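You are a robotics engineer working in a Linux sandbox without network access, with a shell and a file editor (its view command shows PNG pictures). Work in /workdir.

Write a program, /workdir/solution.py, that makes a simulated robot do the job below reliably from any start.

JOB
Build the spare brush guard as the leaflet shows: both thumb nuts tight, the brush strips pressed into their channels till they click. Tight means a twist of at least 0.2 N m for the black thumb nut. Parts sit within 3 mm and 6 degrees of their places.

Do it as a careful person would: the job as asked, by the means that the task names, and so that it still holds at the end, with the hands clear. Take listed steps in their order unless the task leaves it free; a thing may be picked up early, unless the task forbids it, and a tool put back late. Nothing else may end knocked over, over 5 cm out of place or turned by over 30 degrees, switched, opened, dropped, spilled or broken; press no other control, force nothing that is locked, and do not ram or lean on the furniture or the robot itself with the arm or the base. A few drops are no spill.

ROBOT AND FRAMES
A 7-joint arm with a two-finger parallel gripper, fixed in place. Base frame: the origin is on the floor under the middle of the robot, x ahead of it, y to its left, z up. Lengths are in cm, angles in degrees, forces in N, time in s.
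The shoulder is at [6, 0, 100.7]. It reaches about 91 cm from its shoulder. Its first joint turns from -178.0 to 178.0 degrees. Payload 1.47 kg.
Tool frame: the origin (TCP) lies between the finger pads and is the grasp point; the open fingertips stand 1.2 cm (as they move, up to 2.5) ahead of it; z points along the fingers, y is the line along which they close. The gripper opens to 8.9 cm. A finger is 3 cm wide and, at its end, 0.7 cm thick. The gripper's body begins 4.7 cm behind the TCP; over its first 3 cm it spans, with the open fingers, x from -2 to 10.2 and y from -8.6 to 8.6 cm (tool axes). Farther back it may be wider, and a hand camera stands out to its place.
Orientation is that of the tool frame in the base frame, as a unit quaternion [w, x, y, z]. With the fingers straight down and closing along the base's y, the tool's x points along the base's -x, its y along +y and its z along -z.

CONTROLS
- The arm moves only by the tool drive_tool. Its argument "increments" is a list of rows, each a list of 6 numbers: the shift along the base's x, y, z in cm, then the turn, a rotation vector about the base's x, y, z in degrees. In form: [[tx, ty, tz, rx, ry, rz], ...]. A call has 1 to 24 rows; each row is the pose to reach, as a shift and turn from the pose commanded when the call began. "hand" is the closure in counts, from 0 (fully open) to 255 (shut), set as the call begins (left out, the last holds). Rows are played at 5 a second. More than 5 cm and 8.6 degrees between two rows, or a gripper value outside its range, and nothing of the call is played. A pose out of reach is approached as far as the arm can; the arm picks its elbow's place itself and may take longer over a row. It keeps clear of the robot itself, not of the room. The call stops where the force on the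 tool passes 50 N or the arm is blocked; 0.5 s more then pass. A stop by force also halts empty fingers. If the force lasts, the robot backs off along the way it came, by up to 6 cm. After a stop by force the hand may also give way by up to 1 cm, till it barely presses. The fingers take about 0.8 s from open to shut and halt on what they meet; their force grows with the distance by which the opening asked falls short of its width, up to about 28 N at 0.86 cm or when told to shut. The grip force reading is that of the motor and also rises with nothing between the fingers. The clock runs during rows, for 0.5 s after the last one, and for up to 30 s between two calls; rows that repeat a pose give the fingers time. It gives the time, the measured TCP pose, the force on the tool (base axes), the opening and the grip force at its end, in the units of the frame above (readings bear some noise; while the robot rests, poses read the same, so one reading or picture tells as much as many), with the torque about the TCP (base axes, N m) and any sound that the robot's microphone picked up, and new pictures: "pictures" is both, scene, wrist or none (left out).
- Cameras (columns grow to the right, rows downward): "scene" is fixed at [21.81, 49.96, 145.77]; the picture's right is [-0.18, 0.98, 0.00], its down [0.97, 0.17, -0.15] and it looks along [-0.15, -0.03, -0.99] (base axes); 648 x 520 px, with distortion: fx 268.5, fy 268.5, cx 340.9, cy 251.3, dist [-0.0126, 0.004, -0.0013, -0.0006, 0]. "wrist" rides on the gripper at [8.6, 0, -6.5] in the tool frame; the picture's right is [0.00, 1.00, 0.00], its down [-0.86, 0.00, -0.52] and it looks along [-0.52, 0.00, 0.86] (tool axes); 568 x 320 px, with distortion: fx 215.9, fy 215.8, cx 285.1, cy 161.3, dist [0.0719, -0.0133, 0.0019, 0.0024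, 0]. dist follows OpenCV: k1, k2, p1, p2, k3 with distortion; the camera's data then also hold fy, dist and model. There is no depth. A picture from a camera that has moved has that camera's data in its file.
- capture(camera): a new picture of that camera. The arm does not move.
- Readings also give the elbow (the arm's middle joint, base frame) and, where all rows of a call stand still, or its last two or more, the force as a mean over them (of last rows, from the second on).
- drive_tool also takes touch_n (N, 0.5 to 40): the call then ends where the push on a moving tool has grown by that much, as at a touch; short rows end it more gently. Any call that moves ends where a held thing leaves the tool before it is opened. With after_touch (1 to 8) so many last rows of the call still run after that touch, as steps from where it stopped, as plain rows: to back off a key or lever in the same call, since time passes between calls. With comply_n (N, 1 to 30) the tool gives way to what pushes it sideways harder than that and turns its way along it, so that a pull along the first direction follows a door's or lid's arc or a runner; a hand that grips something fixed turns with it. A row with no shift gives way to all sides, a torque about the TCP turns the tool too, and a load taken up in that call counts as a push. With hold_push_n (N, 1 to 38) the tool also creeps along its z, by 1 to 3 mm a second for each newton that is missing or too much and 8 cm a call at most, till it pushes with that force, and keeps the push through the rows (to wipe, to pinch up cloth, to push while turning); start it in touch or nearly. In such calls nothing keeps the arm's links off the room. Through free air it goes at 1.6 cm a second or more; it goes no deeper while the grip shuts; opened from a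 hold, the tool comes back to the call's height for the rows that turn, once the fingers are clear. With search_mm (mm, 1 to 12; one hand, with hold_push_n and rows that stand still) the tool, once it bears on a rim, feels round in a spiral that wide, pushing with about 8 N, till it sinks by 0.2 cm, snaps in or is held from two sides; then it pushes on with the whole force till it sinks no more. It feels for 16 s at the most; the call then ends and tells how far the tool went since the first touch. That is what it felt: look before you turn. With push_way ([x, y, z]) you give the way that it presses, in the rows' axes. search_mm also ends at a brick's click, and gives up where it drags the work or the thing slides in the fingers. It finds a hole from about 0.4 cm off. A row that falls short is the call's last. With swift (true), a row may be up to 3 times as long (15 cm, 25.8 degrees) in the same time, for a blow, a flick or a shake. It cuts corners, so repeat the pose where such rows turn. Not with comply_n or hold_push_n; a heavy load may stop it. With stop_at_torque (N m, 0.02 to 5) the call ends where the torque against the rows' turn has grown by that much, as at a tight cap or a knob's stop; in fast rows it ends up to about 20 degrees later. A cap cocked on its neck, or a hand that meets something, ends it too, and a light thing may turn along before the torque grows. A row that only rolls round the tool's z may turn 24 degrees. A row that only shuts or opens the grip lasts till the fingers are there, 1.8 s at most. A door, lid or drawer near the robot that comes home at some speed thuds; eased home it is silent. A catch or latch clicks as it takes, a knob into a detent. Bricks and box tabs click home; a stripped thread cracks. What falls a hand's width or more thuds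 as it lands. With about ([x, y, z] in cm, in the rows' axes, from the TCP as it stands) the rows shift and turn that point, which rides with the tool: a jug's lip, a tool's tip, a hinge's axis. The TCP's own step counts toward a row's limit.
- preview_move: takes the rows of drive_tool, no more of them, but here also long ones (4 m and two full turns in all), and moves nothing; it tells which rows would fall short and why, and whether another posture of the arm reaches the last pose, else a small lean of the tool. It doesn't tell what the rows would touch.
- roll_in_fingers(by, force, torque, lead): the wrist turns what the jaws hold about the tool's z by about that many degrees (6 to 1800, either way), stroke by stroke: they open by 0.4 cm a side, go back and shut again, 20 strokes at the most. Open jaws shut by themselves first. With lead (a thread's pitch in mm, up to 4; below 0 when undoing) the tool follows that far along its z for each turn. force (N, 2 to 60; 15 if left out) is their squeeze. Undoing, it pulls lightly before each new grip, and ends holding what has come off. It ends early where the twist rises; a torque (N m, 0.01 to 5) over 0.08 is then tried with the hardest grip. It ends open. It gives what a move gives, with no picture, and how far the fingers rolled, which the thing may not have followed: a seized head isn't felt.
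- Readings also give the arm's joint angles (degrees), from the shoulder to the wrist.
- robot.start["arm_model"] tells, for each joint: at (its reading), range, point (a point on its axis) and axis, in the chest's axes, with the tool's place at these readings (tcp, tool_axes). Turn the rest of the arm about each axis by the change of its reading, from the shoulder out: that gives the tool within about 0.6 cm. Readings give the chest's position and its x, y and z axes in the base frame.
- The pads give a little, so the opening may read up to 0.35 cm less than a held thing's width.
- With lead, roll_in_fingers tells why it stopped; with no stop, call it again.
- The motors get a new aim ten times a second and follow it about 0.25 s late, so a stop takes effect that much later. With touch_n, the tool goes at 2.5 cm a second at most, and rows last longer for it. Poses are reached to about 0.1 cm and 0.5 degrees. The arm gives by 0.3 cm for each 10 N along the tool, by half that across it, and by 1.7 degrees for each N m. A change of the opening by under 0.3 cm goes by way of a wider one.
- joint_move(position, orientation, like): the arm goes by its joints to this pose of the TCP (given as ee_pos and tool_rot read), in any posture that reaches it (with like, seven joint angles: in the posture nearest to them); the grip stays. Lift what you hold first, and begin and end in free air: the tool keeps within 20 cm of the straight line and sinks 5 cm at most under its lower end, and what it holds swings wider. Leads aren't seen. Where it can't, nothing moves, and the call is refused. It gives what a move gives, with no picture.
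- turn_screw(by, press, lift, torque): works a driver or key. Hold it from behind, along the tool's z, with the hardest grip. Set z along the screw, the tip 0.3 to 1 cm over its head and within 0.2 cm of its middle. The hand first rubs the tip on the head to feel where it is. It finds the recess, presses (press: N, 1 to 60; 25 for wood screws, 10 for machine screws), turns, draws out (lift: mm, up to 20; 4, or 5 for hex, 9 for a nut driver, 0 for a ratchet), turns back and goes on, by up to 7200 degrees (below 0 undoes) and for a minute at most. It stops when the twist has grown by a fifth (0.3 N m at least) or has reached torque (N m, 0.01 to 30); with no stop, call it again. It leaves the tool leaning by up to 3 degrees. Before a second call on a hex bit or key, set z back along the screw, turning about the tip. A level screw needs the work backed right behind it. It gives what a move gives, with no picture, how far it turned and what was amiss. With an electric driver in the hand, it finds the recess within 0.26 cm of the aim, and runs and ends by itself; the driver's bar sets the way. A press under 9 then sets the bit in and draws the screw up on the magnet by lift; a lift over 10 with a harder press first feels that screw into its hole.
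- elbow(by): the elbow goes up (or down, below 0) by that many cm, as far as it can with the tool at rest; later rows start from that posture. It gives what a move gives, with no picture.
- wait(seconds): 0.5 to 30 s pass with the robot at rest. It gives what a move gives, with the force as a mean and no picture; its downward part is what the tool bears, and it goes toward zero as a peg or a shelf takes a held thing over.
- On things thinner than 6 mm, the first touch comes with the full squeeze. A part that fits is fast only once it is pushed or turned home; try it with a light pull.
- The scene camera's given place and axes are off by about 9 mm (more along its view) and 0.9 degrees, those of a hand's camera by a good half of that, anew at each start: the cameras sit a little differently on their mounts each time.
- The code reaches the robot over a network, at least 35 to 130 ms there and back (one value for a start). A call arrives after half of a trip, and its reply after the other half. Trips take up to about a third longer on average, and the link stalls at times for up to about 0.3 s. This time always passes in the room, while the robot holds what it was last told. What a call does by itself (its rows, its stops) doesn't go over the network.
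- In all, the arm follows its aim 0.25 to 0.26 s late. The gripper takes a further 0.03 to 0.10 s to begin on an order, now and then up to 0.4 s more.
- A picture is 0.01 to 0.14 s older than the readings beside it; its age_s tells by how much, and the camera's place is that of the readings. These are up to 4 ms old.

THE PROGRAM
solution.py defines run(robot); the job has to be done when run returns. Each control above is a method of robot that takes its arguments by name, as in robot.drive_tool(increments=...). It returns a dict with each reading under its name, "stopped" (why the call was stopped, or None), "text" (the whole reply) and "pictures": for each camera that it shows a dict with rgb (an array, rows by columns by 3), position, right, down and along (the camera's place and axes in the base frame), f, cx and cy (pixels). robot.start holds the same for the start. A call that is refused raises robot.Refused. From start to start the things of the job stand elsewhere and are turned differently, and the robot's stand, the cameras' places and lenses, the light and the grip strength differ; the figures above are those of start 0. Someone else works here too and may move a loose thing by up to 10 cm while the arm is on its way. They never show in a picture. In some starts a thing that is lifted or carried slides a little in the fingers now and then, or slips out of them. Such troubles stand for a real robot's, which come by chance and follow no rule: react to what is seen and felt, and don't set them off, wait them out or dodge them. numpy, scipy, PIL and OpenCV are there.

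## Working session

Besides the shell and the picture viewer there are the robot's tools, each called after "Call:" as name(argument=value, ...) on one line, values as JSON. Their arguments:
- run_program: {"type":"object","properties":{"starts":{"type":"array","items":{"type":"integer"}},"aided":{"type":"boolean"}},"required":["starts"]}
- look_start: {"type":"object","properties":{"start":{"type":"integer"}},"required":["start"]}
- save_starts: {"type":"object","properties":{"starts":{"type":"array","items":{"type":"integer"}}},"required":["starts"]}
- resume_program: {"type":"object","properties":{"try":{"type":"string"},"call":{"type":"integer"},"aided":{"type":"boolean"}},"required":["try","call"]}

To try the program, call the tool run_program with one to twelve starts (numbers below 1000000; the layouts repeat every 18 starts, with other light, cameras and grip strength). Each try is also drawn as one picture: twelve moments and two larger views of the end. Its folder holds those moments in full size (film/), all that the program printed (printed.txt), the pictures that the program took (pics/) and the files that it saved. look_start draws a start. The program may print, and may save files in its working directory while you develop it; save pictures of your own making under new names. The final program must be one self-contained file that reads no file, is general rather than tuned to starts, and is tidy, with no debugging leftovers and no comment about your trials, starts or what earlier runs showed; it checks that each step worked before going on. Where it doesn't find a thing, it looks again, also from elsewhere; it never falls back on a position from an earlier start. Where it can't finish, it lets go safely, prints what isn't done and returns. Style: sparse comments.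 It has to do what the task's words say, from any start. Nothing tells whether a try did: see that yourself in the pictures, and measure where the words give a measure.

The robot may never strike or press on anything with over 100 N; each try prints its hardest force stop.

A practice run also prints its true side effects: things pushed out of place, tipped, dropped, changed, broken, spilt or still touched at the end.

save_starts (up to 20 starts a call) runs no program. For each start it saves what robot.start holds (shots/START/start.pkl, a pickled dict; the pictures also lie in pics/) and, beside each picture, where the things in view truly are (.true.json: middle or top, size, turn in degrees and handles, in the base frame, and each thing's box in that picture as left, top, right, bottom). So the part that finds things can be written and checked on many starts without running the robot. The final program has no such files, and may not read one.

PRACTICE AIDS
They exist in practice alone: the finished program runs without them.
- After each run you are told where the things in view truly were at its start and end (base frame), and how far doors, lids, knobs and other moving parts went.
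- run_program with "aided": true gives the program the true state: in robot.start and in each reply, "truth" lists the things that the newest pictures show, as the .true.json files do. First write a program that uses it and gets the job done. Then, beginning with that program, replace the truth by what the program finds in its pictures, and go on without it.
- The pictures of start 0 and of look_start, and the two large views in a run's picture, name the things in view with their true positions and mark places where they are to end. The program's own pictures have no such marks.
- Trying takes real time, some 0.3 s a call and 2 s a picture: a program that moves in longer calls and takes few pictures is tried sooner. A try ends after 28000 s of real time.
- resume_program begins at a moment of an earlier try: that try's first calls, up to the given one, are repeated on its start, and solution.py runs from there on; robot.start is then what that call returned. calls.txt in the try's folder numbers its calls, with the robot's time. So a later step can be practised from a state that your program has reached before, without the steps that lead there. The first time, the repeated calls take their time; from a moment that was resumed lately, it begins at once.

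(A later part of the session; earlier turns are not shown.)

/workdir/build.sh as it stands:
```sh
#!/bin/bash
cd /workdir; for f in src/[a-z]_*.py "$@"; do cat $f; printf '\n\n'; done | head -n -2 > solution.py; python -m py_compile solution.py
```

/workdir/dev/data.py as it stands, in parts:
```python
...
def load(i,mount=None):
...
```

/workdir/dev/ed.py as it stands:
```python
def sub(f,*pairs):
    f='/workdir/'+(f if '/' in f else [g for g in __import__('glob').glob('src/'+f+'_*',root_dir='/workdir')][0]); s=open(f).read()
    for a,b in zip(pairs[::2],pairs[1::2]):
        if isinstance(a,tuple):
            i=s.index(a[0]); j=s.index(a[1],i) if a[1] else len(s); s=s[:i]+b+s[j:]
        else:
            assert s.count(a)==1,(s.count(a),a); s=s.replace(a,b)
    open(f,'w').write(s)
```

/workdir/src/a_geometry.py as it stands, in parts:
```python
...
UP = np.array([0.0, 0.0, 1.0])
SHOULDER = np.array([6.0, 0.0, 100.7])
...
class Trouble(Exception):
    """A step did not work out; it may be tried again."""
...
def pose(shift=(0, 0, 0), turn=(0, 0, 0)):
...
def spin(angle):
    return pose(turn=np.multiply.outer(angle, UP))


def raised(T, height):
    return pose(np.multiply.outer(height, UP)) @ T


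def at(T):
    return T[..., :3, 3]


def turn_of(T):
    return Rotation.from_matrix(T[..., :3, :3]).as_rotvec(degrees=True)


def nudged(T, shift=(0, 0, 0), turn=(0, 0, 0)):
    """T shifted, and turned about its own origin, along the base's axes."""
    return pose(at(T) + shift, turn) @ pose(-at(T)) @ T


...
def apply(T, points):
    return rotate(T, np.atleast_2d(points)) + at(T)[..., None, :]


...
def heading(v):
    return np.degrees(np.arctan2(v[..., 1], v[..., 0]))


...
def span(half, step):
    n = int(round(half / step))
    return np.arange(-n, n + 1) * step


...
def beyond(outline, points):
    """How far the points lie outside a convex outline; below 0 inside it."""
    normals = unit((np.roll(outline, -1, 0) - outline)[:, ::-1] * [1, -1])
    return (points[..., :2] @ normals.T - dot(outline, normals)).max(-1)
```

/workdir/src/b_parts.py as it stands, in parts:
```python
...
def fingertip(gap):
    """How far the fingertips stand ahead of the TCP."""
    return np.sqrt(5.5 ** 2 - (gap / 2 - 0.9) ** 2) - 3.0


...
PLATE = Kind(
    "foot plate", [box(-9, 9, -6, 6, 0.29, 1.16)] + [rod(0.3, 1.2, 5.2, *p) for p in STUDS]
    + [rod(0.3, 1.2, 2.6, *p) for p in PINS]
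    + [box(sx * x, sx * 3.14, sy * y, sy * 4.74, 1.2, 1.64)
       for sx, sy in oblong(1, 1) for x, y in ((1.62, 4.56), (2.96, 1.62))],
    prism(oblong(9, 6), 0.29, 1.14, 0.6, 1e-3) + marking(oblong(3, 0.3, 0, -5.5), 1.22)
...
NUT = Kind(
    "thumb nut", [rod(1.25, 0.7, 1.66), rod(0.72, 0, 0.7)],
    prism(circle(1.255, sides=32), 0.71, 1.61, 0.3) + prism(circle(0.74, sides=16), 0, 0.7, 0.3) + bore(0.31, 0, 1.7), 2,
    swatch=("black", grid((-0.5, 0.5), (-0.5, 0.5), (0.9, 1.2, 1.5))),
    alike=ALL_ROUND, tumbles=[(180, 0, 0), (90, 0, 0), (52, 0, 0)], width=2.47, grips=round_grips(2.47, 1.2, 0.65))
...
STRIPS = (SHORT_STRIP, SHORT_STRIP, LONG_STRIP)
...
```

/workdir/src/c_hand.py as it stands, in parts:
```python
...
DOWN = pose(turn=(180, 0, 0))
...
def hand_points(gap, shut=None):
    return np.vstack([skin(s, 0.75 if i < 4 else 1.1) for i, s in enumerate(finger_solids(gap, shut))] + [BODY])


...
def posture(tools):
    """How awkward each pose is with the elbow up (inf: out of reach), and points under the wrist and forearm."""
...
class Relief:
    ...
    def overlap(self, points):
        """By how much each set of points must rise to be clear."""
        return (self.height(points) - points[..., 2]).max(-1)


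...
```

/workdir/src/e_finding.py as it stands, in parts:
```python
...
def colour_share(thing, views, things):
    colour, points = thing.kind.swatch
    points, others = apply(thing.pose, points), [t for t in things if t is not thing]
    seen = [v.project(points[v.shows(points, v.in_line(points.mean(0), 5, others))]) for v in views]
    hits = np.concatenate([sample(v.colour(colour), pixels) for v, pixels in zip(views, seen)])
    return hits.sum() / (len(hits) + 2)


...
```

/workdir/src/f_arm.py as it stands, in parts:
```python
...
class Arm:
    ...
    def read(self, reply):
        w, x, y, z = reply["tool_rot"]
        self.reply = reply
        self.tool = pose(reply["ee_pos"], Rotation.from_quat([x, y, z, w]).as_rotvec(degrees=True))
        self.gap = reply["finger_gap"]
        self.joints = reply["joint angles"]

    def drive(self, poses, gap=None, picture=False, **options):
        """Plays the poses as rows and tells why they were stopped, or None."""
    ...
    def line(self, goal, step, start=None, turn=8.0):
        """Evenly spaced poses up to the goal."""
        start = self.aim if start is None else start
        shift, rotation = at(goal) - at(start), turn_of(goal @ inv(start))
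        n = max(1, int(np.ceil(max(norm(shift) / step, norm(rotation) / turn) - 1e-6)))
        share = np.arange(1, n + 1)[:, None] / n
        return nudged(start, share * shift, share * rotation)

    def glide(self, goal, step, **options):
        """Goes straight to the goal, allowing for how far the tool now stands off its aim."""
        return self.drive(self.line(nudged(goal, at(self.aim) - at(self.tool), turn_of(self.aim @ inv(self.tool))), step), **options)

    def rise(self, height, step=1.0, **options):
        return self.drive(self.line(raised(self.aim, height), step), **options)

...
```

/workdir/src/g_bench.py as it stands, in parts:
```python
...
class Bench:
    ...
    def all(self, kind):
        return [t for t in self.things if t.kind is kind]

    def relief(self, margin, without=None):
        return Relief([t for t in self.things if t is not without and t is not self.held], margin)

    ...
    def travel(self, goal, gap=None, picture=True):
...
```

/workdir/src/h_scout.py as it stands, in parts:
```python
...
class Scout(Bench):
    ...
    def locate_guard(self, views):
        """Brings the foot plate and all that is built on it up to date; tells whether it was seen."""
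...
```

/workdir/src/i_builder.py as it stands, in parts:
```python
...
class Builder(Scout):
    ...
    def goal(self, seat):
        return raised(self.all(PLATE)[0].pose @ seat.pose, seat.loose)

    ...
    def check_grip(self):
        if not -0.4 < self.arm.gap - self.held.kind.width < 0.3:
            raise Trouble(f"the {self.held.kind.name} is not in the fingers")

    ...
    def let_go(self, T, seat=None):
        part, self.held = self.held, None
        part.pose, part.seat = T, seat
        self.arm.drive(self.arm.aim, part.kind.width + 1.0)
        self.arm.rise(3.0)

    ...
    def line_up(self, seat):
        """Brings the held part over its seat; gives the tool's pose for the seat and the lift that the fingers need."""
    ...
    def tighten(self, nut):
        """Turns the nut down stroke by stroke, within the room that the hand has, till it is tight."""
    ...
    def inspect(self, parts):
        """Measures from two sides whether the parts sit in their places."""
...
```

```bash
cd /workdir && cat dev/data.py dev/show.py dev/t8.py dev/t10.py dev/t11.py dev/collect.py dev/truth.py dev/fake.py; ls; ls runs 2>/dev/null | head -30; ls data
```

```text
import glob,pickle,sys,types
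import numpy as np
np.set_printoptions(precision=2,suppress=True,linewidth=190)
for f in sorted(glob.glob('/workdir/src/[a-z]_*.py')): exec(compile(open(f).read(),f,'exec'))
exec(open('/workdir/dev/collect.py').read().split('def job')[0])
SETS={int(f.split('start')[1].split('/')[0]):f for f in sorted(glob.glob('/workdir/runs/01[2-4]_start*/log.pkl'))}
def load(i,mount=None):
    L=[];note=None
    for k,(_,_,o) in enumerate(pickle.load(open(SETS.get(i,i),'rb'))):
        note=o['note'] or note; o['call']=k
        if o['pictures']: o['note']=note; note=None; L.append(o)
    mount=np.eye(4) if mount is None else mount
    V=[View(o['pictures']['wrist'],o['finger_gap'],mount) for o in L]
    T={}
    for o,v in zip(L,V):
        v.o=o
        for t in o.get('truth',[]):
            if t['name'] in NAMES and not any(k[0]==t['name'] and norm(np.subtract(k[1],t['centre']))<.5 for k in T):
                T[(t['name'],tuple(t['centre']))]=th=true_thing(t); th.true=t
    return V,list(T.values())
def draw(v,things,s=3,others=(),crop=None):
    im=cv2.resize((255*(v.rgb[...,::-1]/255)**.75).astype('uint8'),None,fx=s,fy=s,interpolation=cv2.INTER_CUBIC)
    for t in things:
        P,uv,n,_=v.edges(t.kind,t.pose,[o for o in others if o is not t and o.kind is not LEAFLET])
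        if not len(P): continue
        m=v.nearest_edges(uv,n,1.5)
        for p,d in zip(uv,m): cv2.circle(im,tuple(np.int32(((p+.5)*s-.5)*16)),14,(0,255,0) if abs(d)<.9 else (0,0,255),-1,cv2.LINE_AA,4)
    if crop:
        c=(v.project(things[0].middle)+.5)*s; im=cv2.warpAffine(im,np.array([[1,0,crop[0]//2-int(c[0])],[0,1,crop[1]//2-int(c[1])]],float),crop)
    return im
def tile(A,cols,labels=None,out='a'):
    A=list(A)
    for a,l in zip(A,labels or []): cv2.putText(a,str(l),(2,12),0,.42,(0,255,255))
    while len(A)%cols: A.append(A[0]*0)
    cv2.imwrite(f'/workdir/pics/{out}.png',np.vstack([np.hstack(A[i:i+cols]) for i in range(0,len(A),cols)]))
def err(t,T0): return np.r_[at(t.pose)-at(T0),turn_of(t.pose@inv(T0))[2]]
def loadcal(i):
    M=pickle.load(open('/workdir/data/mounts.pkl','rb'))[i]
    V,T=load(i,M[0])
    for t,P in zip(T,M[1]): t.pose=P
    return V,T
exec(open('/workdir/dev/recorder.py').read().split('RESUME = None')[0])
class Replay:
    def __init__(s,run,start):
        s.dir=glob.glob(f'/workdir/runs/*{run}_start{start}')[0]; s.L=pickle.load(open(s.dir+'/log.pkl','rb')); s.S=pickle.load(open(s.dir+'/states.pkl','rb'))
    def at(s,call,tag=None):
        st=[x for x in s.S if x['call']<=call and tag in(None,x['tag'])]; st=[x for x in st if x['call']==st[-1]['call']][0]
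        class R: start={**s.L[0][2],**s.L[st['call']][2]}
        b=Builder(R); Traced.restore(b,st); b.note=lambda *a:print(*map(_fmt,a)); return b
    def views(s,b,lo,hi=None):
        V=[]
        for k in range(lo,(hi or lo)+1):
            o=s.L[k][2]
            if o['pictures']: V.append(View(o['pictures']['wrist'],o['finger_gap'],b.mount)); V[-1].o=o; V[-1].call=k
        return V
import pickle,sys,glob,numpy as np
from scipy.spatial.transform import Rotation as R
np.set_printoptions(precision=2,suppress=True,linewidth=200)
d=glob.glob(f'/workdir/runs/*{sys.argv[1]}_start{sys.argv[2]}')[0]
L=pickle.load(open(d+'/log.pkl','rb'))
for rg in sys.argv[3:]:
  a,b=map(int,rg.split('-'))
  for i in range(a,min(b+1,len(L))):
    n,kw,o=L[i]; kw=dict(kw); inc=kw.pop('increments',None); kw.pop('push_way',0)
    print(i,f"t{o['time']:.1f}",n[:5] if inc is None else f'{len(inc)}x{np.round(inc[-1],1)[[2,5]]}',' '.join(f'{k[:5]}={v}' for k,v in kw.items()) if inc else '',o['ee_pos'],'F',o['ft_force'],'M',o['moment'],'g',o['finger_gap'],(o['stopped'] or '')[8:50],o.get('heard',''),o.get('the tool went since the first touch',''))
from data import *
import time
class R: pass
def hook(b,T):
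    orig=b.add; b.notes=[]
    def add(t,q):
        e=min([norm(t.middle[:2]-o.true['centre'][:2]) for o in T if o.kind is t.kind],default=99); n=len(b.things); orig(t,q); took=len(b.things)>n
        nm=t.kind.name.split()[-1][:3]
        if e<1.5: b.notes.append(f"{nm}{q*100:.0f}"+('' if took else '-')+(f'(e{e:.1f})' if e>.25 and t.kind not in(LEAFLET,PLATE) else ''))
        elif q>.45: b.notes.append(f"[{'TOOK' if took else ''}{nm}{q*100:.0f}]")
    b.add=add
if __name__=='__main__':
  for i in sorted(SETS):
    V,T=load(i); r=R(); r.start=V[0].o; b=Scout(r); b.mount=V[0].mount; it=iter(V[1:])
    if i not in (1,7,8,9,10,14,16): it=iter(V[1:8]+V[10:13])
    if i==9: it=iter(V[1:4]+[v for k,v in enumerate(load('/workdir/runs/013_start9/log.pkl',b.mount)[0]) if k in(4,5,6,7,10,11,12)])
    b.travel=b.look=lambda *a,**k: next(it); hook(b,T); t0=time.time()
    try: b.survey()
    except (Trouble,StopIteration) as e: print('FAIL',repr(e))
    print(i,' '.join(b.notes),'missing',[k.name for k in KINDS if b.missing(k)],round(time.time()-t0))
from data import *
A=[]
for i,c in ((0,(62.2,27.9)),(3,None),(17,(55,42.9)),(15,None),(4,None)):
    V,T=loadcal(i)
    t=[t for t in T if t.kind is SLEEVE and (t.true['tilt']>20 if c is None else norm(t.middle[:2]-c)<1)][0]
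    B=[o for o in T if o.kind is BOARD][0]; L=[o for o in T if o.kind is LEAFLET][0]
    print(i,'in board',apply(inv(B.pose),t.middle),'in leaflet',apply(inv(L.pose),t.middle),'r',norm((t.middle-SHOULDER)[:2]),'shoulder in board',apply(inv(B.pose),SHOULDER))
    A.append(draw(V[12],[t],3,T,(600,420)))
tile(A,3)
from data import *
for f in glob.glob('/workdir/runs/015*/log.pkl'):
    L=pickle.load(open(f,'rb'))
    J=np.array([o['joint angles'] for _,_,o in L if norm(o['ft_force'])<1.5])
    steps=np.linspace(.11,.6,200000)
    for j in range(7):
        v=np.unique(J[:,j]); s=abs(np.exp(2j*np.pi*v[None]/steps[:,None]).mean(1)); print(j,len(v),round(steps[s.argmax()],4),round(s.max(),2),end=' | ')
    print()
L=pickle.load(open('/workdir/runs/015_start1/log.pkl','rb'))
for i in range(137,160): print(i,L[i][2]['ee_pos'],L[i][2]['joint angles'])
NAMES={'guard leaflet':LEAFLET,'brush board':BOARD,'guard foot plate':PLATE,'catch pan':PAN,'brush carrier':CARRIER,'spacer sleeve':SLEEVE,'black thumb nut':NUT,'short brush strip':SHORT_STRIP,'long brush strip':LONG_STRIP}
def true_thing(t):
    k=NAMES[t['name']]; T=pose([*t['centre'][:2],t['foot_top_z'][0]])@spin(t['yaw']+(90 if k is LONG_STRIP else 0))
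    if k is LEAFLET: T=T@pose((0,-6.08,0))
    return Thing(k,T)
def job(robot): pass
import json,numpy as np
def truths(i):
    T={}
    for c in ('scene','wrist'):
        for t in json.load(open(f'/workdir/shots/{i}/pics/000_{c}.true.json'))['things']: T[(t['name'],tuple(t['centre']))]=t
    return list(T.values())
if __name__=='__main__':
    for i in range(18):
        print(i,' | '.join(f"{t['name'].split()[-1][:3] if 'long' not in t['name'] else 'LONG'} r{np.hypot(t['centre'][0]-6,t['centre'][1]):.0f}" for t in sorted(truths(i),key=lambda t:t['name'])))
"""kinematic stand-in: checks row limits only"""
import pickle,sys,numpy as np,time
sys.path[:0]=['/workdir','/workdir/dev']
from scipy.spatial.transform import Rotation as Rot
from truth import truths
import solution
class Fake:
    class Refused(Exception): pass
    def __init__(s,i):
        s.start=pickle.load(open(f'/workdir/shots/{i}/start.pkl','rb')); s.start['truth']=truths(i); s.o=dict(s.start)
    def drive_tool(s,increments,hand=None,**k):
        r=np.array(increments); assert len(r)<=24
        a=np.vstack([np.zeros(6),r]); R=Rot.from_rotvec(a[:,3:],degrees=True)
        assert np.linalg.norm(np.diff(a[:,:3],axis=0),axis=1).max()<=5
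        assert np.degrees((R[1:]*R[:-1].inv()).magnitude()).max()<=8.6
        o=s.o=dict(s.o); o['ee_pos']=(o['ee_pos']+r[-1,:3]).tolist(); q=o['tool_rot']
        o['tool_rot']=(R[-1]*Rot.from_quat([*q[1:],q[0]])).as_quat()[[3,0,1,2]].tolist(); o['time']+=len(r)/5+.6
        a=solution.Arm(s); a.read(o); o['joint angles']=a.joints_for(a.tool).round(1).tolist()
        if hand is not None: o['finger_gap']=8.89*(1-hand/255)
        return o
    def joint_move(s,position,orientation,like):
        o=s.o=dict(s.o); o['time']+=.6+abs(np.subtract(like,o['joint angles'])).max()/45; o['ee_pos']=position; o['tool_rot']=orientation; o['joint angles']=like
        e=np.linalg.norm(solution.Arm(s).forward(np.array([like]))[0,:3,3]-position)
        if e>.1 or abs(like[2])>20: print('IK',e,np.round(like))
        return o
if __name__=='__main__':
    import os
    os.chdir('/tmp')
    for i in map(int,sys.argv[1:]): solution.run(Fake(i))
__pycache__
bak
build.sh
data
dev
ov.py
pics
runs
shots
solution.py
src
start0
002_start1
003_start1
004_start1
005_start1
006_start1
007_start1
008_start1
009_start1
010_start1
011_start0
011_start11
011_start2
011_start6
012_start0
012_start11
012_start12
012_start13
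012_start2
012_start6
013_start15
013_start17
013_start3
013_start4
013_start5
013_start9
014_start1
014_start10
014_start14
014_start16
014_start7
mounts.pkl
```

```bash
cd /workdir && ls runs | tail -8; cat runs/015_start1/notes.txt | tail -22; python dev/show.py 15 1 137-185; grep -l roll_in runs/*/calls.txt
```

```text
014_start14
014_start16
014_start7
014_start8
014_start9
015_start1
015_start4
016_start1
391 t707  there brush carrier True [-0.02 -0.01] 0.95 103
398 t716  there brush carrier True [-0.03  0.01] 0.94 104
405 t726  there brush carrier True [-0.01 -0.06] 0.92 102
412 t735  there brush carrier True [0.03 0.03] 0.94 102
419 t745  there brush carrier True [0.02 0.02] 0.95 102
426 t754  there brush carrier True [-0.01 -0.  ] 0.94 102
432 t763 TROUBLE the thumb nut does not get tight
439 t777  there brush carrier True [ 0.03 -0.01] 0.85 387
439 t777 fill 6
441 t781  there brush carrier True [-0.04 -0.01] 0.97 102
448 t790  there brush carrier True [0.   0.03] 0.95 102
455 t799  there brush carrier True [-0.05  0.  ] 0.94 104
462 t809  there brush carrier True [ 0.03 -0.  ] 0.93 99
469 t818  there brush carrier True [ 0.01 -0.01] 0.94 102
476 t827  there brush carrier True [ 0.01 -0.03] 0.94 102
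483 t837  there brush carrier True [-0.01  0.02] 0.95 100
490 t846  there brush carrier True [0.   0.02] 0.96 101
497 t855  there brush carrier True [ 0.02 -0.02] 0.94 102
504 t865  there brush carrier True [ 0.01 -0.01] 0.94 101
511 t874  there brush carrier True [ 0.   -0.01] 0.96 101
518 t884  there brush carrier True [-0.    0.03] 0.94 102
524 t892 TROUBLE the thumb nut does not get tight
137 t305.4 joint  [29.82, 35.31, 85.01] F [-0.2, 0.1, -0.4] M [0.0, -0.01, 0.0] g 3.52   
138 t306.8 4x[-0.2 -0. ] hand=158 pictu=wrist [29.84, 35.31, 84.83] F [0.6, -0.2, 0.1] M [0.0, 0.03, 0.03] g 3.32   
139 t308.3 4x[-1.9 -0. ] touch=4 [29.71, 35.32, 82.84] F [-0.2, 0.1, 0.4] M [-0.01, -0.01, -0.01] g 3.32   
140 t309.9 5x[-1.5  0.2] touch=4 [29.75, 35.22, 81.56] F [0.5, 0.2, -0.1] M [-0.04, 0.02, 0.01] g 3.32   
141 t310.9 1x[ 0. -0.] hand=255 [29.75, 35.21, 81.56] F [0.1, 0.0, 0.2] M [-0.05, -0.01, 0.04] g 2.5   
142 t316.3 24x[ 0. 80.] stop_=0.3 [29.72, 35.18, 81.48] F [1.0, -0.4, 1.0] M [0.01, 0.01, 0.02] g 2.5   
143 t317.3 1x[ 0. -0.] hand=158 [29.72, 35.18, 81.48] F [-0.4, -0.7, 0.6] M [-0.02, 0.04, -0.01] g 3.4   
144 t320.5 13x[  0. -80.]  [29.82, 35.19, 81.46] F [0.0, 0.1, 0.9] M [0.02, 0.01, 0.02] g 3.4   
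145 t321.7 1x[ 0. -0.] hand=255 [29.78, 35.21, 81.46] F [-0.4, -0.3, -0.2] M [0.0, 0.02, 0.03] g 2.45   
146 t327.2 24x[ 0. 80.] stop_=0.3 [29.75, 35.22, 81.38] F [-2.7, 0.3, 0.0] M [0.01, 0.06, 0.03] g 2.45   
147 t328.2 1x[ 0. -0.] hand=158 [29.76, 35.21, 81.49] F [0.7, 0.2, -0.2] M [-0.01, 0.01, 0.0] g 3.37   
148 t331.5 13x[  0. -80.]  [29.84, 35.25, 81.47] F [0.5, 0.6, 0.8] M [-0.01, 0.02, -0.03] g 3.37   
149 t332.9 1x[ 0. -0.] hand=255 [29.79, 35.2, 81.44] F [1.3, -1.9, -0.3] M [0.01, -0.01, 0.0] g 2.48   
150 t339.1 24x[ 0. 80.] stop_=0.3 [29.77, 35.24, 81.36] F [0.2, 0.5, -1.7] M [0.0, 0.02, -0.05] g 2.48   
151 t340.9 1x[ 0. -0.] hand=158 [29.8, 35.15, 81.47] F [0.2, -0.2, -0.1] M [0.01, 0.02, -0.01] g 3.36   
152 t344.1 13x[  0. -80.]  [29.75, 35.16, 81.51] F [-0.1, -0.2, 0.3] M [0.03, 0.01, 0.01] g 3.36   
153 t345.1 1x[ 0. -0.] hand=255 [29.71, 35.17, 81.5] F [-0.2, 0.0, 1.3] M [-0.04, -0.01, 0.01] g 2.48   
154 t350.5 24x[ 0. 80.] stop_=0.3 [29.76, 35.14, 81.41] F [0.3, -0.2, 0.2] M [-0.01, -0.04, 0.0] g 2.48   
155 t351.5 1x[ 0. -0.] hand=158 [29.8, 35.15, 81.52] F [0.5, -0.2, 0.1] M [0.03, 0.02, 0.01] g 3.41   
156 t354.7 13x[  0. -80.]  [29.71, 35.2, 81.46] F [-0.1, 0.1, 0.3] M [0.02, -0.05, -0.01] g 3.41   
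157 t356.1 4x[ 3.5 -0. ]  [29.67, 35.28, 84.95] F [-0.4, 0.0, 0.7] M [0.0, 0.01, 0.0] g 3.41   
158 t357.0 1x[-0.1 -0.2] hand=158 pictu=wrist [29.65, 35.24, 84.8] F [-0.5, 0.2, 0.2] M [-0.02, -0.03, 0.01] g 3.41   
159 t358.4 4x[-1.9 -0. ] touch=4 [29.67, 35.29, 82.97] F [-0.7, -0.2, -0.3] M [0.02, 0.02, -0.03] g 3.41   
160 t360.3 6x[-1.6 -0.2] touch=4 [29.83, 35.24, 81.32] F [0.2, -0.2, 0.5] M [0.03, -0.01, -0.02] g 3.41   
161 t361.5 1x[ 0. -0.] hand=255 [29.83, 35.19, 81.32] F [0.7, -2.2, -0.4] M [-0.02, -0.03, 0.02] g 2.43   
162 t366.9 24x[ 0. 80.] stop_=0.3 [29.73, 35.23, 81.24] F [-1.9, -0.5, 0.1] M [0.07, 0.04, 0.0] g 2.43   
163 t367.9 1x[0. 0.] hand=158 [29.9, 35.21, 81.37] F [-0.1, 0.0, -0.5] M [0.0, -0.01, 0.01] g 3.36   
164 t371.3 13x[  0. -80.]  [29.89, 35.16, 81.41] F [-0.2, 0.3, 0.5] M [0.02, 0.03, 0.02] g 3.36   
165 t372.5 1x[ 0. -0.] hand=255 [29.89, 35.21, 81.41] F [-0.7, 1.1, 0.6] M [0.02, -0.01, 0.01] g 2.49   
166 t377.9 24x[ 0. 80.] stop_=0.3 [29.73, 35.26, 81.32] F [-4.7, 2.1, -0.3] M [0.01, 0.01, 0.03] g 2.49   
167 t379.4 1x[0. 0.] hand=158 [29.74, 35.25, 81.32] F [0.4, -0.2, 0.0] M [0.04, -0.04, 0.02] g 3.39   
168 t382.6 13x[  0. -80.]  [29.9, 35.23, 81.37] F [0.4, 0.0, 0.1] M [-0.03, 0.0, 0.01] g 3.39   
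169 t383.8 1x[ 0. -0.] hand=255 [29.93, 35.21, 81.38] F [0.1, -1.1, 0.4] M [0.04, 0.01, 0.06] g 2.47   
170 t389.2 24x[ 0. 80.] stop_=0.3 [29.74, 35.37, 81.3] F [-2.7, 1.3, 0.0] M [0.02, -0.05, 0.03] g 2.47   
171 t390.2 1x[0. 0.] hand=158 [29.94, 35.3, 81.39] F [0.5, -0.1, 0.4] M [0.01, 0.0, 0.01] g 3.38   
172 t393.6 13x[  0. -80.]  [29.77, 35.28, 81.31] F [0.0, -0.1, 0.2] M [0.0, -0.02, 0.01] g 3.38   
173 t394.6 1x[ 0. -0.] hand=255 [29.9, 35.19, 81.35] F [-0.1, -2.9, 0.4] M [-0.07, 0.03, 0.05] g 2.42   
174 t400.0 24x[ 0. 80.] stop_=0.3 [29.81, 35.15, 81.26] F [-1.4, -0.3, 1.1] M [0.02, -0.04, -0.01] g 2.4 in row 23: the torque grew by the amount a  
175 t401.0 1x[ 0. -0.] hand=158 [29.88, 35.11, 81.25] F [-0.4, -0.5, 0.6] M [0.01, 0.01, 0.01] g 3.33   
176 t402.5 4x[ 3.5 -0. ]  [29.8, 35.06, 84.69] F [-0.6, -0.4, 0.5] M [0.0, 0.01, 0.01] g 3.33   
177 t403.3 1x[ 0.3 -0. ]  [29.83, 35.07, 85.08] F [0.3, 0.2, 0.7] M [-0.03, 0.0, 0.01] g 3.33   
178 t408.8 joint  [29.78, 35.27, 85.05] F [-0.8, -0.5, -0.1] M [-0.01, -0.01, -0.01] g 3.33   
179 t410.3 4x[-0.2  0. ] hand=158 pictu=wrist [29.76, 35.35, 84.77] F [0.3, 0.5, 0.0] M [0.06, 0.01, 0.01] g 3.33   
180 t411.7 4x[-1.9  0. ] touch=4 [29.71, 35.24, 82.9] F [-0.5, -0.1, 0.7] M [0.0, -0.03, -0.02] g 3.33   
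181 t413.5 6x[-1.5  0.1] touch=4 [29.83, 35.17, 81.37] F [0.0, -0.1, 0.1] M [0.03, 0.0, -0.02] g 3.33   
182 t414.6 1x[ 0. -0.] hand=255 [29.83, 35.18, 81.4] F [-0.2, -0.4, 0.4] M [-0.01, 0.02, -0.03] g 2.44   
183 t415.5 24x[ 0. 80.] stop_=0.3 [29.86, 35.18, 81.39] F [0.3, 1.0, -0.8] M [0.04, -0.04, -0.03] g 2.44 in row 2: the torque grew by the amount as  
184 t416.6 1x[0. 0.] hand=158 [29.84, 35.17, 81.39] F [0.2, -0.6, -0.1] M [0.02, 0.03, 0.0] g 3.35   
185 t418.0 4x[3.5 0. ]  [29.83, 35.13, 84.88] F [-0.2, -0.5, 0.6] M [-0.01, -0.01, -0.03] g 3.35   
runs/010_start1/calls.txt
```

```bash
cd /workdir && grep -n roll_in runs/010_start1/calls.txt | cut -c1-260; grep -n -i -E "roll|tight" runs/010_start1/printed.txt | cut -c1-400 | head; ls runs/010_start1 runs/015_start1 | head -30; cat dev/exp1.py
```

```text
216:216 385.8 s roll_in_fingers
217:217 445.6 s roll_in_fingers
218:218 478.7 s roll_in_fingers
248:248 581.7 s roll_in_fingers
249:249 640.9 s roll_in_fingers
250:250 674.4 s roll_in_fingers
12:33 roll 385.8 [41.9  41.83 81.5 ] [  -1.38   -0.86 -142.43] F [-0.6, 0.1, 0.0] [0.02, -0.01, 0.02] g 3.75 0.0 mean force: [0.14, 0.01, 0.16]|fingers rolled: 1070.0|strokes: 7
13:34 roll 445.6 [41.87 41.78 81.28] [  -1.59   -0.8  -143.26] F [-0.5, 0.2, 0.3] [0.01, 0.02, -0.01] g 3.75 0.1 mean force: [-0.02, 0.01, -0.01]|fingers rolled: 900.0|strokes: 6
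14:35 roll 478.7 [41.87 41.77 81.25] [ 1.22 -0.4  57.38] F [0.0, 0.3, 0.0] [-0.01, -0.02, 0.02] g 3.75 0.1 mean force: [0.14, -0.09, 0.08]|fingers rolled: 208.0|strokes: 4|stopped: the twist at the wrist rose to the torque asked for
27:fingers rolled: 208.0
30:36 rolled 479.5 [41.87 41.77 81.25] [ 1.22 -0.4  57.23] F [0.4, 0.0, 0.7] [-0.01, 0.01, 0.0] g 3.75 0.0 mean force: [-0.08, -0.44, 0.49]
42:65 roll 581.7 [29.75 35.37 81.67] [   0.75   -0.17 -101.61] F [0.0, 0.9, 0.4] [0.03, 0.0, -0.01] g 3.81 0.0 mean force: [-0.3, 0.19, -0.05]|fingers rolled: 1030.0|strokes: 7
43:66 roll 640.9 [29.79 35.49 81.38] [ -0.07  -0.73 -91.78] F [-0.4, 0.5, -0.8] [0.0, 0.03, 0.05] g 3.81 0.0 mean force: [-0.01, -0.07, 0.05]|fingers rolled: 890.0|strokes: 6
44:67 roll 674.4 [29.78 35.53 81.4 ] [-0.72 -0.13 56.62] F [-0.4, 0.1, 0.2] [-0.02, -0.03, -0.01] g 3.75 0.0 mean force: [-0.24, 0.23, -0.14]|fingers rolled: 259.0|strokes: 4|stopped: the twist at the wrist rose to the torque asked for
57:fingers rolled: 259.0
60:68 rolled 675.2 [29.78 35.53 81.4 ] [-0.72 -0.13 56.62] F [0.0, -0.1, -0.3] [0.01, -0.01, 0.0] g 3.75 0.1 mean force: [-0.28, 0.08, 0.12]
runs/010_start1:
calls.txt
film
film.png
obs.pkl
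pics
printed.txt
solution.py

runs/015_start1:
calls.txt
film
film.png
log.pkl
notes.txt
pics
printed.txt
solution.py
states.pkl
def run(robot):
    np.set_printoptions(precision=2, suppress=True, linewidth=170)
    b=Bench(robot); a=b.arm
    G=pose((42,36,97))@spin(45)@DOWN
    b.travel(G,picture=False)
    def e(): return np.int32(np.round(100*(at(a.tool)-at(a.aim))))
    def seq(name,moves,step,**k):
        out=[e()]
        for m in moves: a.drive(a.line(nudged(a.aim,m),step),**k); out.append(e())
        print(name,' '.join(','.join(map(str,o)) for o in out))
    seq('down.1',[(0,0,-.1)]*12,1)
    seq('down.3',[(0,0,-.3)]*8,.1)
    seq('updown1',[(0,0,1),(0,0,-1)]*5,.2)
    seq('updown1 1row',[(0,0,1),(0,0,-1)]*4,2)
    seq('x.03',[(.03,0,0)]*5+[(-.03,0,0)]*5,1)
    seq('y.08',[(0,.08,0),(0,-.08,0)]*5,1)
    seq('touch.3',[(0,0,-.3)]*8,.1,touch_n=3)
    for k in range(4):
        G=raised(G,(-1)**k*2); a.drive(a.line(G,1)); out=[]
        for j in range(5):
            out.append(np.r_[at(a.tool)-at(G),norm(turn_of(a.tool@inv(G)))]); a.glide(G,1)
        print('settle',' '.join(','.join(str(int(round(100*v))) for v in o) for o in out))
```

```bash
cd /workdir && python - <<'E'
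import pickle,numpy as np
np.set_printoptions(precision=2,suppress=True,linewidth=200)
for s in (1,4):
    L=pickle.load(open(f'runs/015_start{s}/log.pkl','rb'))
    last=-5
    for i,(n,kw,o) in enumerate(L[:260 if s==4 else 137]):
        if kw.get('touch_n') in (3,2.5) or 'hold_push_n' in kw:
            if i>last+1: print('--')
            last=i
            print(i,f"{o['time']-L[i-1][2]['time']:.1f}",round(kw['increments'][-1][2],2),kw.get('touch_n','S'),o['ee_pos'],o['ft_force'],o['finger_gap'],(o['stopped'] or '')[:60])
E
```

```text
--
28 1.4 -0.89 3 [37.76, 35.25, 79.15] [0.0, -0.1, 0.4] 5.6 
29 2.0 -0.82 2.5 [37.6, 35.11, 78.36] [2.3, 0.7, 0.7] 5.6 
30 1.2 -0.28 3 [37.61, 35.11, 78.25] [-0.3, 1.7, 0.4] 5.6 stopped in row 2: the force on the tool changed by as much a
--
47 1.5 -1.04 3 [29.87, 35.43, 82.47] [0.2, -0.7, -0.3] 1.77 
48 1.8 -0.79 2.5 [30.0, 35.47, 82.03] [0.0, 0.1, 1.0] 1.77 stopped in row 6: the force on the tool changed by as much a
49 5.4 0.0 S [29.8, 35.45, 78.14] [-0.1, 0.3, 1.5] 1.77 stopped in row 3: it sank and bears again, or is held from t
--
64 1.5 -1.03 3 [41.96, 41.85, 82.44] [0.0, -0.4, -1.0] 1.8 
65 2.0 -0.77 2.5 [41.85, 41.87, 81.75] [0.3, 0.5, -0.1] 1.8 
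66 2.8 -3.83 3 [41.86, 41.85, 80.13] [0.8, -1.1, 1.1] 1.8 stopped in row 11: the force on the tool changed by as much 
67 18.8 0.0 S [41.95, 41.75, 78.05] [4.3, -2.1, 4.6] 1.77 
--
80 1.5 -1.01 3 [33.62, 28.35, 79.88] [0.2, 0.0, -0.3] 1.74 
81 2.0 -0.81 2.5 [33.54, 28.28, 79.31] [-1.2, 1.0, 0.3] 1.74 stopped in row 7: the force on the tool changed by as much a
82 9.5 0.0 S [33.38, 28.23, 78.06] [-0.3, 1.5, 0.2] 1.74 stopped in row 3: it sank and bears again, or is held from t
--
97 1.5 -0.96 3 [45.53, 34.66, 79.78] [-0.2, 0.6, -0.2] 1.77 
98 2.0 -0.76 2.5 [45.45, 34.71, 79.3] [-0.4, -0.9, 0.3] 1.77 stopped in row 7: the force on the tool changed by as much a
99 8.1 0.0 S [45.44, 34.43, 78.03] [0.7, -2.3, 0.8] 1.77 stopped in row 3: it sank and bears again, or is held from t
--
114 1.5 -1.01 3 [39.42, 31.16, 82.71] [-0.3, -0.1, -2.6] 1.67 
115 1.4 -0.66 2.5 [39.61, 31.2, 82.51] [-0.5, -0.2, -3.2] 1.67 stopped in row 4: the force on the tool changed by as much a
116 18.6 0.0 S [39.61, 31.1, 80.35] [-2.7, 0.3, 6.1] 1.73 
--
131 1.5 -1.03 3 [29.79, 35.28, 82.44] [0.3, 0.0, -0.2] 2.44 
132 1.9 -0.79 2.5 [29.89, 35.34, 82.04] [-0.1, 0.4, 1.0] 2.44 stopped in row 6: the force on the tool changed by as much a
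133 3.5 0.0 S [29.76, 35.18, 81.24] [-0.1, 0.6, 0.2] 2.44 stopped in row 3: it sank and bears again, or is held from t
--
36 1.5 -0.95 3 [39.74, 38.29, 78.75] [-0.1, -0.6, -0.4] 5.6 
37 2.1 -0.77 2.5 [39.77, 38.4, 78.32] [0.4, 0.0, 0.4] 5.6 stopped in row 7: the force on the tool changed by as much a
38 17.2 0.0 S [39.81, 37.95, 77.75] [-1.2, 1.9, 10.8] 5.65 
--
70 1.5 -1.03 3 [47.55, 39.21, 82.36] [0.5, -1.7, -0.3] 1.8 
71 2.2 -0.86 2.5 [47.54, 39.18, 81.41] [0.1, 0.3, -0.3] 1.8 
72 4.6 -3.66 3 [47.6, 39.16, 78.01] [-0.4, -0.2, 0.0] 1.8 stopped in row 19: the force on the tool changed by as much 
--
107 1.2 -0.81 3 [34.95, 31.34, 82.05] [-0.2, 0.1, 0.1] 1.72 
108 2.3 -0.8 2.5 [34.98, 31.31, 81.34] [1.1, 0.0, -0.8] 1.72 stopped in row 7: the force on the tool changed by as much a
109 20.6 0.0 S [34.95, 31.22, 77.75] [0.1, -0.3, 6.3] 1.72 
--
125 1.3 -0.75 3 [40.6, 45.89, 79.45] [-0.4, 0.3, -0.3] 1.76 
126 2.2 -0.87 2.5 [40.5, 45.92, 78.54] [0.0, -0.4, -0.2] 1.76 
127 1.3 -0.71 3 [40.5, 45.95, 77.8] [0.4, 0.4, 0.0] 1.76 
--
165 1.2 -0.76 3 [30.26, 37.89, 79.42] [-0.4, 0.8, 0.1] 1.71 
166 2.0 -0.81 2.5 [30.23, 37.77, 78.56] [-0.5, 0.4, 0.1] 1.71 
167 1.7 -0.75 3 [30.26, 37.77, 77.83] [-0.7, 1.3, -0.6] 1.71 
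--
183 1.5 -0.96 3 [42.31, 34.62, 82.83] [0.2, -1.0, -3.1] 1.7 
184 2.0 -0.79 2.5 [42.26, 34.63, 82.06] [-0.2, -1.0, -1.7] 1.7 
185 2.7 -1.77 3 [42.35, 34.57, 80.48] [-0.2, 0.7, -2.3] 1.7 stopped in row 9: the force on the tool changed by as much a
--
201 1.5 -1.04 3 [47.5, 39.11, 82.53] [0.2, 0.0, -0.9] 2.39 
202 1.9 -0.84 2.5 [47.55, 39.08, 82.04] [-0.5, -0.8, -0.1] 2.39 stopped in row 7: the force on the tool changed by as much a
203 2.9 0.0 S [47.42, 38.95, 81.3] [-0.1, -0.6, 0.3] 2.39 stopped in row 3: it sank and bears again, or is held from t
```

```bash
cd /workdir && tar czf bak/src_$(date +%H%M).tgz src dev/*.py && cd dev && python - <<'E'
from ed import sub
sub('e','''    if thing.kind.swatch:
        share = min(share + 0.25, colour_share(thing, views, things))
''','''    if thing.kind.swatch:
        coloured = colour_share(thing, views, things)
        share = min(share, 1.3 * coloured) if thing.kind.round else min(share + 0.25, coloured)
''')
sub('f',('    def glide(','    def rise('),'',
'''        self.robot = robot
        self.read(robot.start)''','''        self.robot = robot
        self.clicks = 0
        self.read(robot.start)''',
'''        self.joints = reply["joint angles"]
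''','''        self.joints = reply["joint angles"]
        self.clicks += any(sound in str(reply.get("heard")) for sound in ("snap", "click"))
''')
sub('g',('''            need = np.minimum(np.maximum.accumulate(path''','''            path = np.vstack([a, path, b])'''),
'''            need = path[:, 2] + lift
            need[[0, -1]] = np.maximum(need[[0, -1]], (a[2], b[2]))
            if not self.held:
                need = np.maximum(path[:, 2], np.minimum(np.maximum.accumulate(need), np.maximum.accumulate(need[::-1])[::-1]))
            apart = np.maximum(abs(np.subtract.outer(range(len(t)), range(len(t)))) - 2, 0)
            path[:, 2] = (need - apart).max(1)
''',
'2 * np.maximum(beyond(self.area, lowest), 0))','np.maximum(beyond(self.area, lowest) + 3, 0))',
'1.3 if self.held else 2.0','1.1 if self.held else 2.0')
sub('i','''        if (arm.drive(arm.line(raised(tool, 1.8), 0.5), part.kind.width + 1.0, touch_n=4)
                or arm.glide(tool, 0.3, touch_n=4)):
''','''        if arm.descend(tool, part.kind.width + 1.0):
''',
'arm.rise(2.0, 0.7)','arm.rise(1.2, 0.6)',
'self.arm.glide(raised(tool, lift), 0.15, touch_n=2.5)','self.arm.rise(-1.1, 0.15, touch_n=2.5)',
('    def insert(','    def tighten('),'''    def press(self, height):
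        """Goes down to this height as far as light pushes take the tool; tells by how much it falls short."""
        arm, before = self.arm, np.inf
        while 0.15 < (short := at(arm.tool)[2] - height) < before - 0.12:
            before = short
            arm.rise(-short - 0.15, 0.15, touch_n=3.5)
            self.check_grip()
        return short

    def insert(self, seat):
        arm, clicks = self.arm, self.arm.clicks + (seat.kind in STRIPS)
        tool, lift = self.line_up(seat)
        entry, bottom = seat.entry - seat.loose, at(tool)[2] + lift
        arm.drive(arm.line(raised(tool, max(entry, lift) + 0.4), 0.3), touch_n=3)
        short = self.press(bottom)
        for push in (25, 36) if seat.kind in STRIPS else (8,):
            if short > 0.25 or arm.clicks < clicks:
                arm.feel_in(push)
                self.check_grip()
                short = self.press(bottom)
        if short > 0.3 or arm.clicks < clicks:
            arm.rise(entry + 1.0 - short, 0.4, touch_n=15)
            raise Trouble(f"the {seat.kind.name} did not go home")
        self.let_go(self.goal(seat), seat)

''',
'''        arm, opening = self.arm, NUT.width + 0.9
''','''        arm, opening, stops = self.arm, NUT.width + 0.9, 0
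''',
'''            if arm.drive(arm.line(raised(start, 1.6), 0.5), touch_n=4) or arm.glide(start, 0.3, touch_n=4):''','''            if arm.descend(start):''',
'''            start = arm.aim
''','',
'''                idle = arm.reply["moment"][2]
''','',
('''                twist = arm.reply["moment"]''','''                nut.pose = self.all'''),'''                turned = norm(turn_of(arm.tool @ inv(start)))
                stops = (stops if turned < 20 else 0) + 1 if stopped and "torque" in stopped else 0
                arm.drive(arm.aim, opening)
                if stops > 1 or (stopped and not stops):
                    break
                arm.drive(start @ spin(back[back < heading((inv(start) @ arm.aim @ spin(10))[:3, 0]) % 360][::-1]))
            arm.rise(3.5)
            if stops > 1:
''')
sub('f','''    def follow(self''','''    def descend(self, goal, gap=None):
        """Comes down to the goal from straight above it; tells what stopped it, or None."""
        above = raised(goal, 2.0)
        return self.drive(np.vstack([self.line(above, 0.5), self.line(goal, 0.3, above)]), gap, touch_n=4)

    def feel_in(self, push):
        """Feels for the hole under the held part and pushes it in; the closing touch takes the load off."""
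        if not self.drive([self.aim] * 3, hold_push_n=push, search_mm=4, push_way=[0, 0, -1]):
            self.rise(-0.5, 0.1, touch_n=2)

    def follow(self''')
E
cd .. && ./build.sh dev/recorder.py && sed -n '/def tighten/,/def inspect/p' src/i_builder.py; python --version
```

```text
    def tighten(self, nut):
        """Turns the nut down stroke by stroke, within the room that the hand has, till it is tight."""
        arm, opening, stops = self.arm, NUT.width + 0.9, 0
        for _ in range(12):
            centre = at(self.goal(nut.seat)) + UP * (1.05 - nut.seat.loose + fingertip(NUT.width))
            yaws = heading(centre - SHOULDER) + span(140, 5)
            tools = pose(centre) @ spin(yaws) @ DOWN
            strain, limbs = posture(tools)
            points = hand_points(opening, NUT.width)
            clear = np.isfinite(strain) & (self.relief(0.1, nut).overlap(apply(tools, points)) < 0)
            for high in (limbs, apply(tools, points[points[:, 2] < 0])):
                clear &= self.relief(0.6, nut).overlap(high) < 0
            stroke = max(np.split(yaws[clear], np.flatnonzero(np.diff(yaws[clear]) > 6) + 1), key=len)
            if len(stroke) < 4:
                raise Trouble("there is no room to turn the thumb nut")
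            self.locate_guard([self.travel(pose(centre + 3.5 * UP) @ spin(stroke[-1]) @ DOWN, opening)])
            centre[:2] = at(self.goal(nut.seat))[:2]
            start, sweep = pose(centre) @ spin(stroke[-1]) @ DOWN, np.ptp(stroke)
            if arm.descend(start):
                raise Trouble("the fingers met something beside the thumb nut")
            ahead, back = (np.linspace(0, sweep, int(np.ceil(sweep / step)) + 1) for step in (12, 23))
            for _ in range(int(np.ceil(900 / sweep))):
                arm.drive(start, 0)
                if abs(arm.gap - NUT.width) > 0.35:
                    raise Trouble("the thumb nut is not on its stud")
                stopped = arm.drive(start @ spin(ahead[1:]), stop_at_torque=0.3)
                turned = norm(turn_of(arm.tool @ inv(start)))
                stops = (stops if turned < 20 else 0) + 1 if stopped and "torque" in stopped else 0
                arm.drive(arm.aim, opening)
                if stops > 1 or (stopped and not stops):
                    break
                arm.drive(start @ spin(back[back < heading((inv(start) @ arm.aim @ spin(10))[:3, 0]) % 360][::-1]))
            arm.rise(3.5)
            if stops > 1:
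                nut.pose = self.all(PLATE)[0].pose @ nut.seat.pose
                return
        raise Trouble("the thumb nut does not get tight")

    def inspect(self, parts):
Python 3.13.15
```

```bash
cd /workdir/dev && python - <<'E'
from ed import sub
sub('i',('    def tighten(','    def inspect('),'''    def room_to_turn(self, nut):
        """The tool's pose on the nut where the longest free stroke begins, and the angle of that stroke."""
        centre = at(self.goal(nut.seat)) + UP * (1.05 - nut.seat.loose + fingertip(NUT.width))
        tools = pose(centre) @ spin(heading(centre - SHOULDER) + span(140, 5)) @ DOWN
        strain, limbs = posture(tools)
        points = hand_points(NUT.width + 0.9, NUT.width)
        clear = np.isfinite(strain) & (self.relief(0.1, nut).overlap(apply(tools, points)) < 0)
        for high in (limbs, apply(tools, points[points[:, 2] < 0])):
            clear &= self.relief(0.6, nut).overlap(high) < 0
        free = np.flatnonzero(clear)
        stroke = max(np.split(free, np.flatnonzero(np.diff(free) > 1) + 1), key=len)
        if len(stroke) < 6:
            raise Trouble("there is no room to turn the thumb nut")
        return tools[stroke[-1]], 5.0 * np.ptp(stroke)

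    def stroke(self, start, sweep):
        """Grips the nut, turns it, lets go and turns back; tells after what angle it got tight, or None."""
        arm = self.arm
        arm.drive(start, 0)
        if abs(arm.gap - NUT.width) > 0.35:
            arm.drive(start, NUT.width + 0.9)
            raise Trouble("the thumb nut is not on its stud")
        stopped = arm.roll(sweep, 12, stop_at_torque=TIGHT)
        turned = (heading((inv(start) @ arm.aim)[:3, 0]) + 30) % 360 - 30
        arm.drive(arm.aim, NUT.width + 0.9)
        if arm.roll(-turned, 23) or (stopped and "torque" not in stopped):
            raise Trouble("the hand met something while it turned the thumb nut")
        return turned if stopped else None

    def tighten(self, nut):
        """Turns the nut down till a fresh grip meets the full twist at once."""
        for _ in range(5):
            start, sweep = self.room_to_turn(nut)
            before = at(self.goal(nut.seat))
            if not self.locate_guard([self.travel(raised(start, 3.5), NUT.width + 0.9)]):
                raise Trouble("the foot plate is not where it was")
            shift = at(self.goal(nut.seat)) - before
            if norm(shift) > 0.6:
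                continue
            start = nudged(start, shift)
            if self.arm.descend(start):
                raise Trouble("the fingers met something beside the thumb nut")
            strokes = (self.stroke(start, sweep) for _ in range(int(np.ceil(1350 / sweep))))
            tight = any(turned is not None and turned < 20 for turned in strokes)
            self.arm.rise(3.5)
            if tight:
                nut.pose = self.all(PLATE)[0].pose @ nut.seat.pose
                return
        raise Trouble("the thumb nut does not get tight")

''')
sub('f','''    def descend(self''','''    def roll(self, angle, step, **options):
        angles = np.linspace(0, angle, int(abs(angle) / step) + 2)[1:]
        return self.drive(self.aim @ spin(angles), **options)

    def descend(self''')
sub('a','TABLE = 74.0\n','TABLE = 74.0\nTIGHT = 0.3  # N m\n')
E
cd .. && ./build.sh dev/recorder.py
```

```text
(no output)
```

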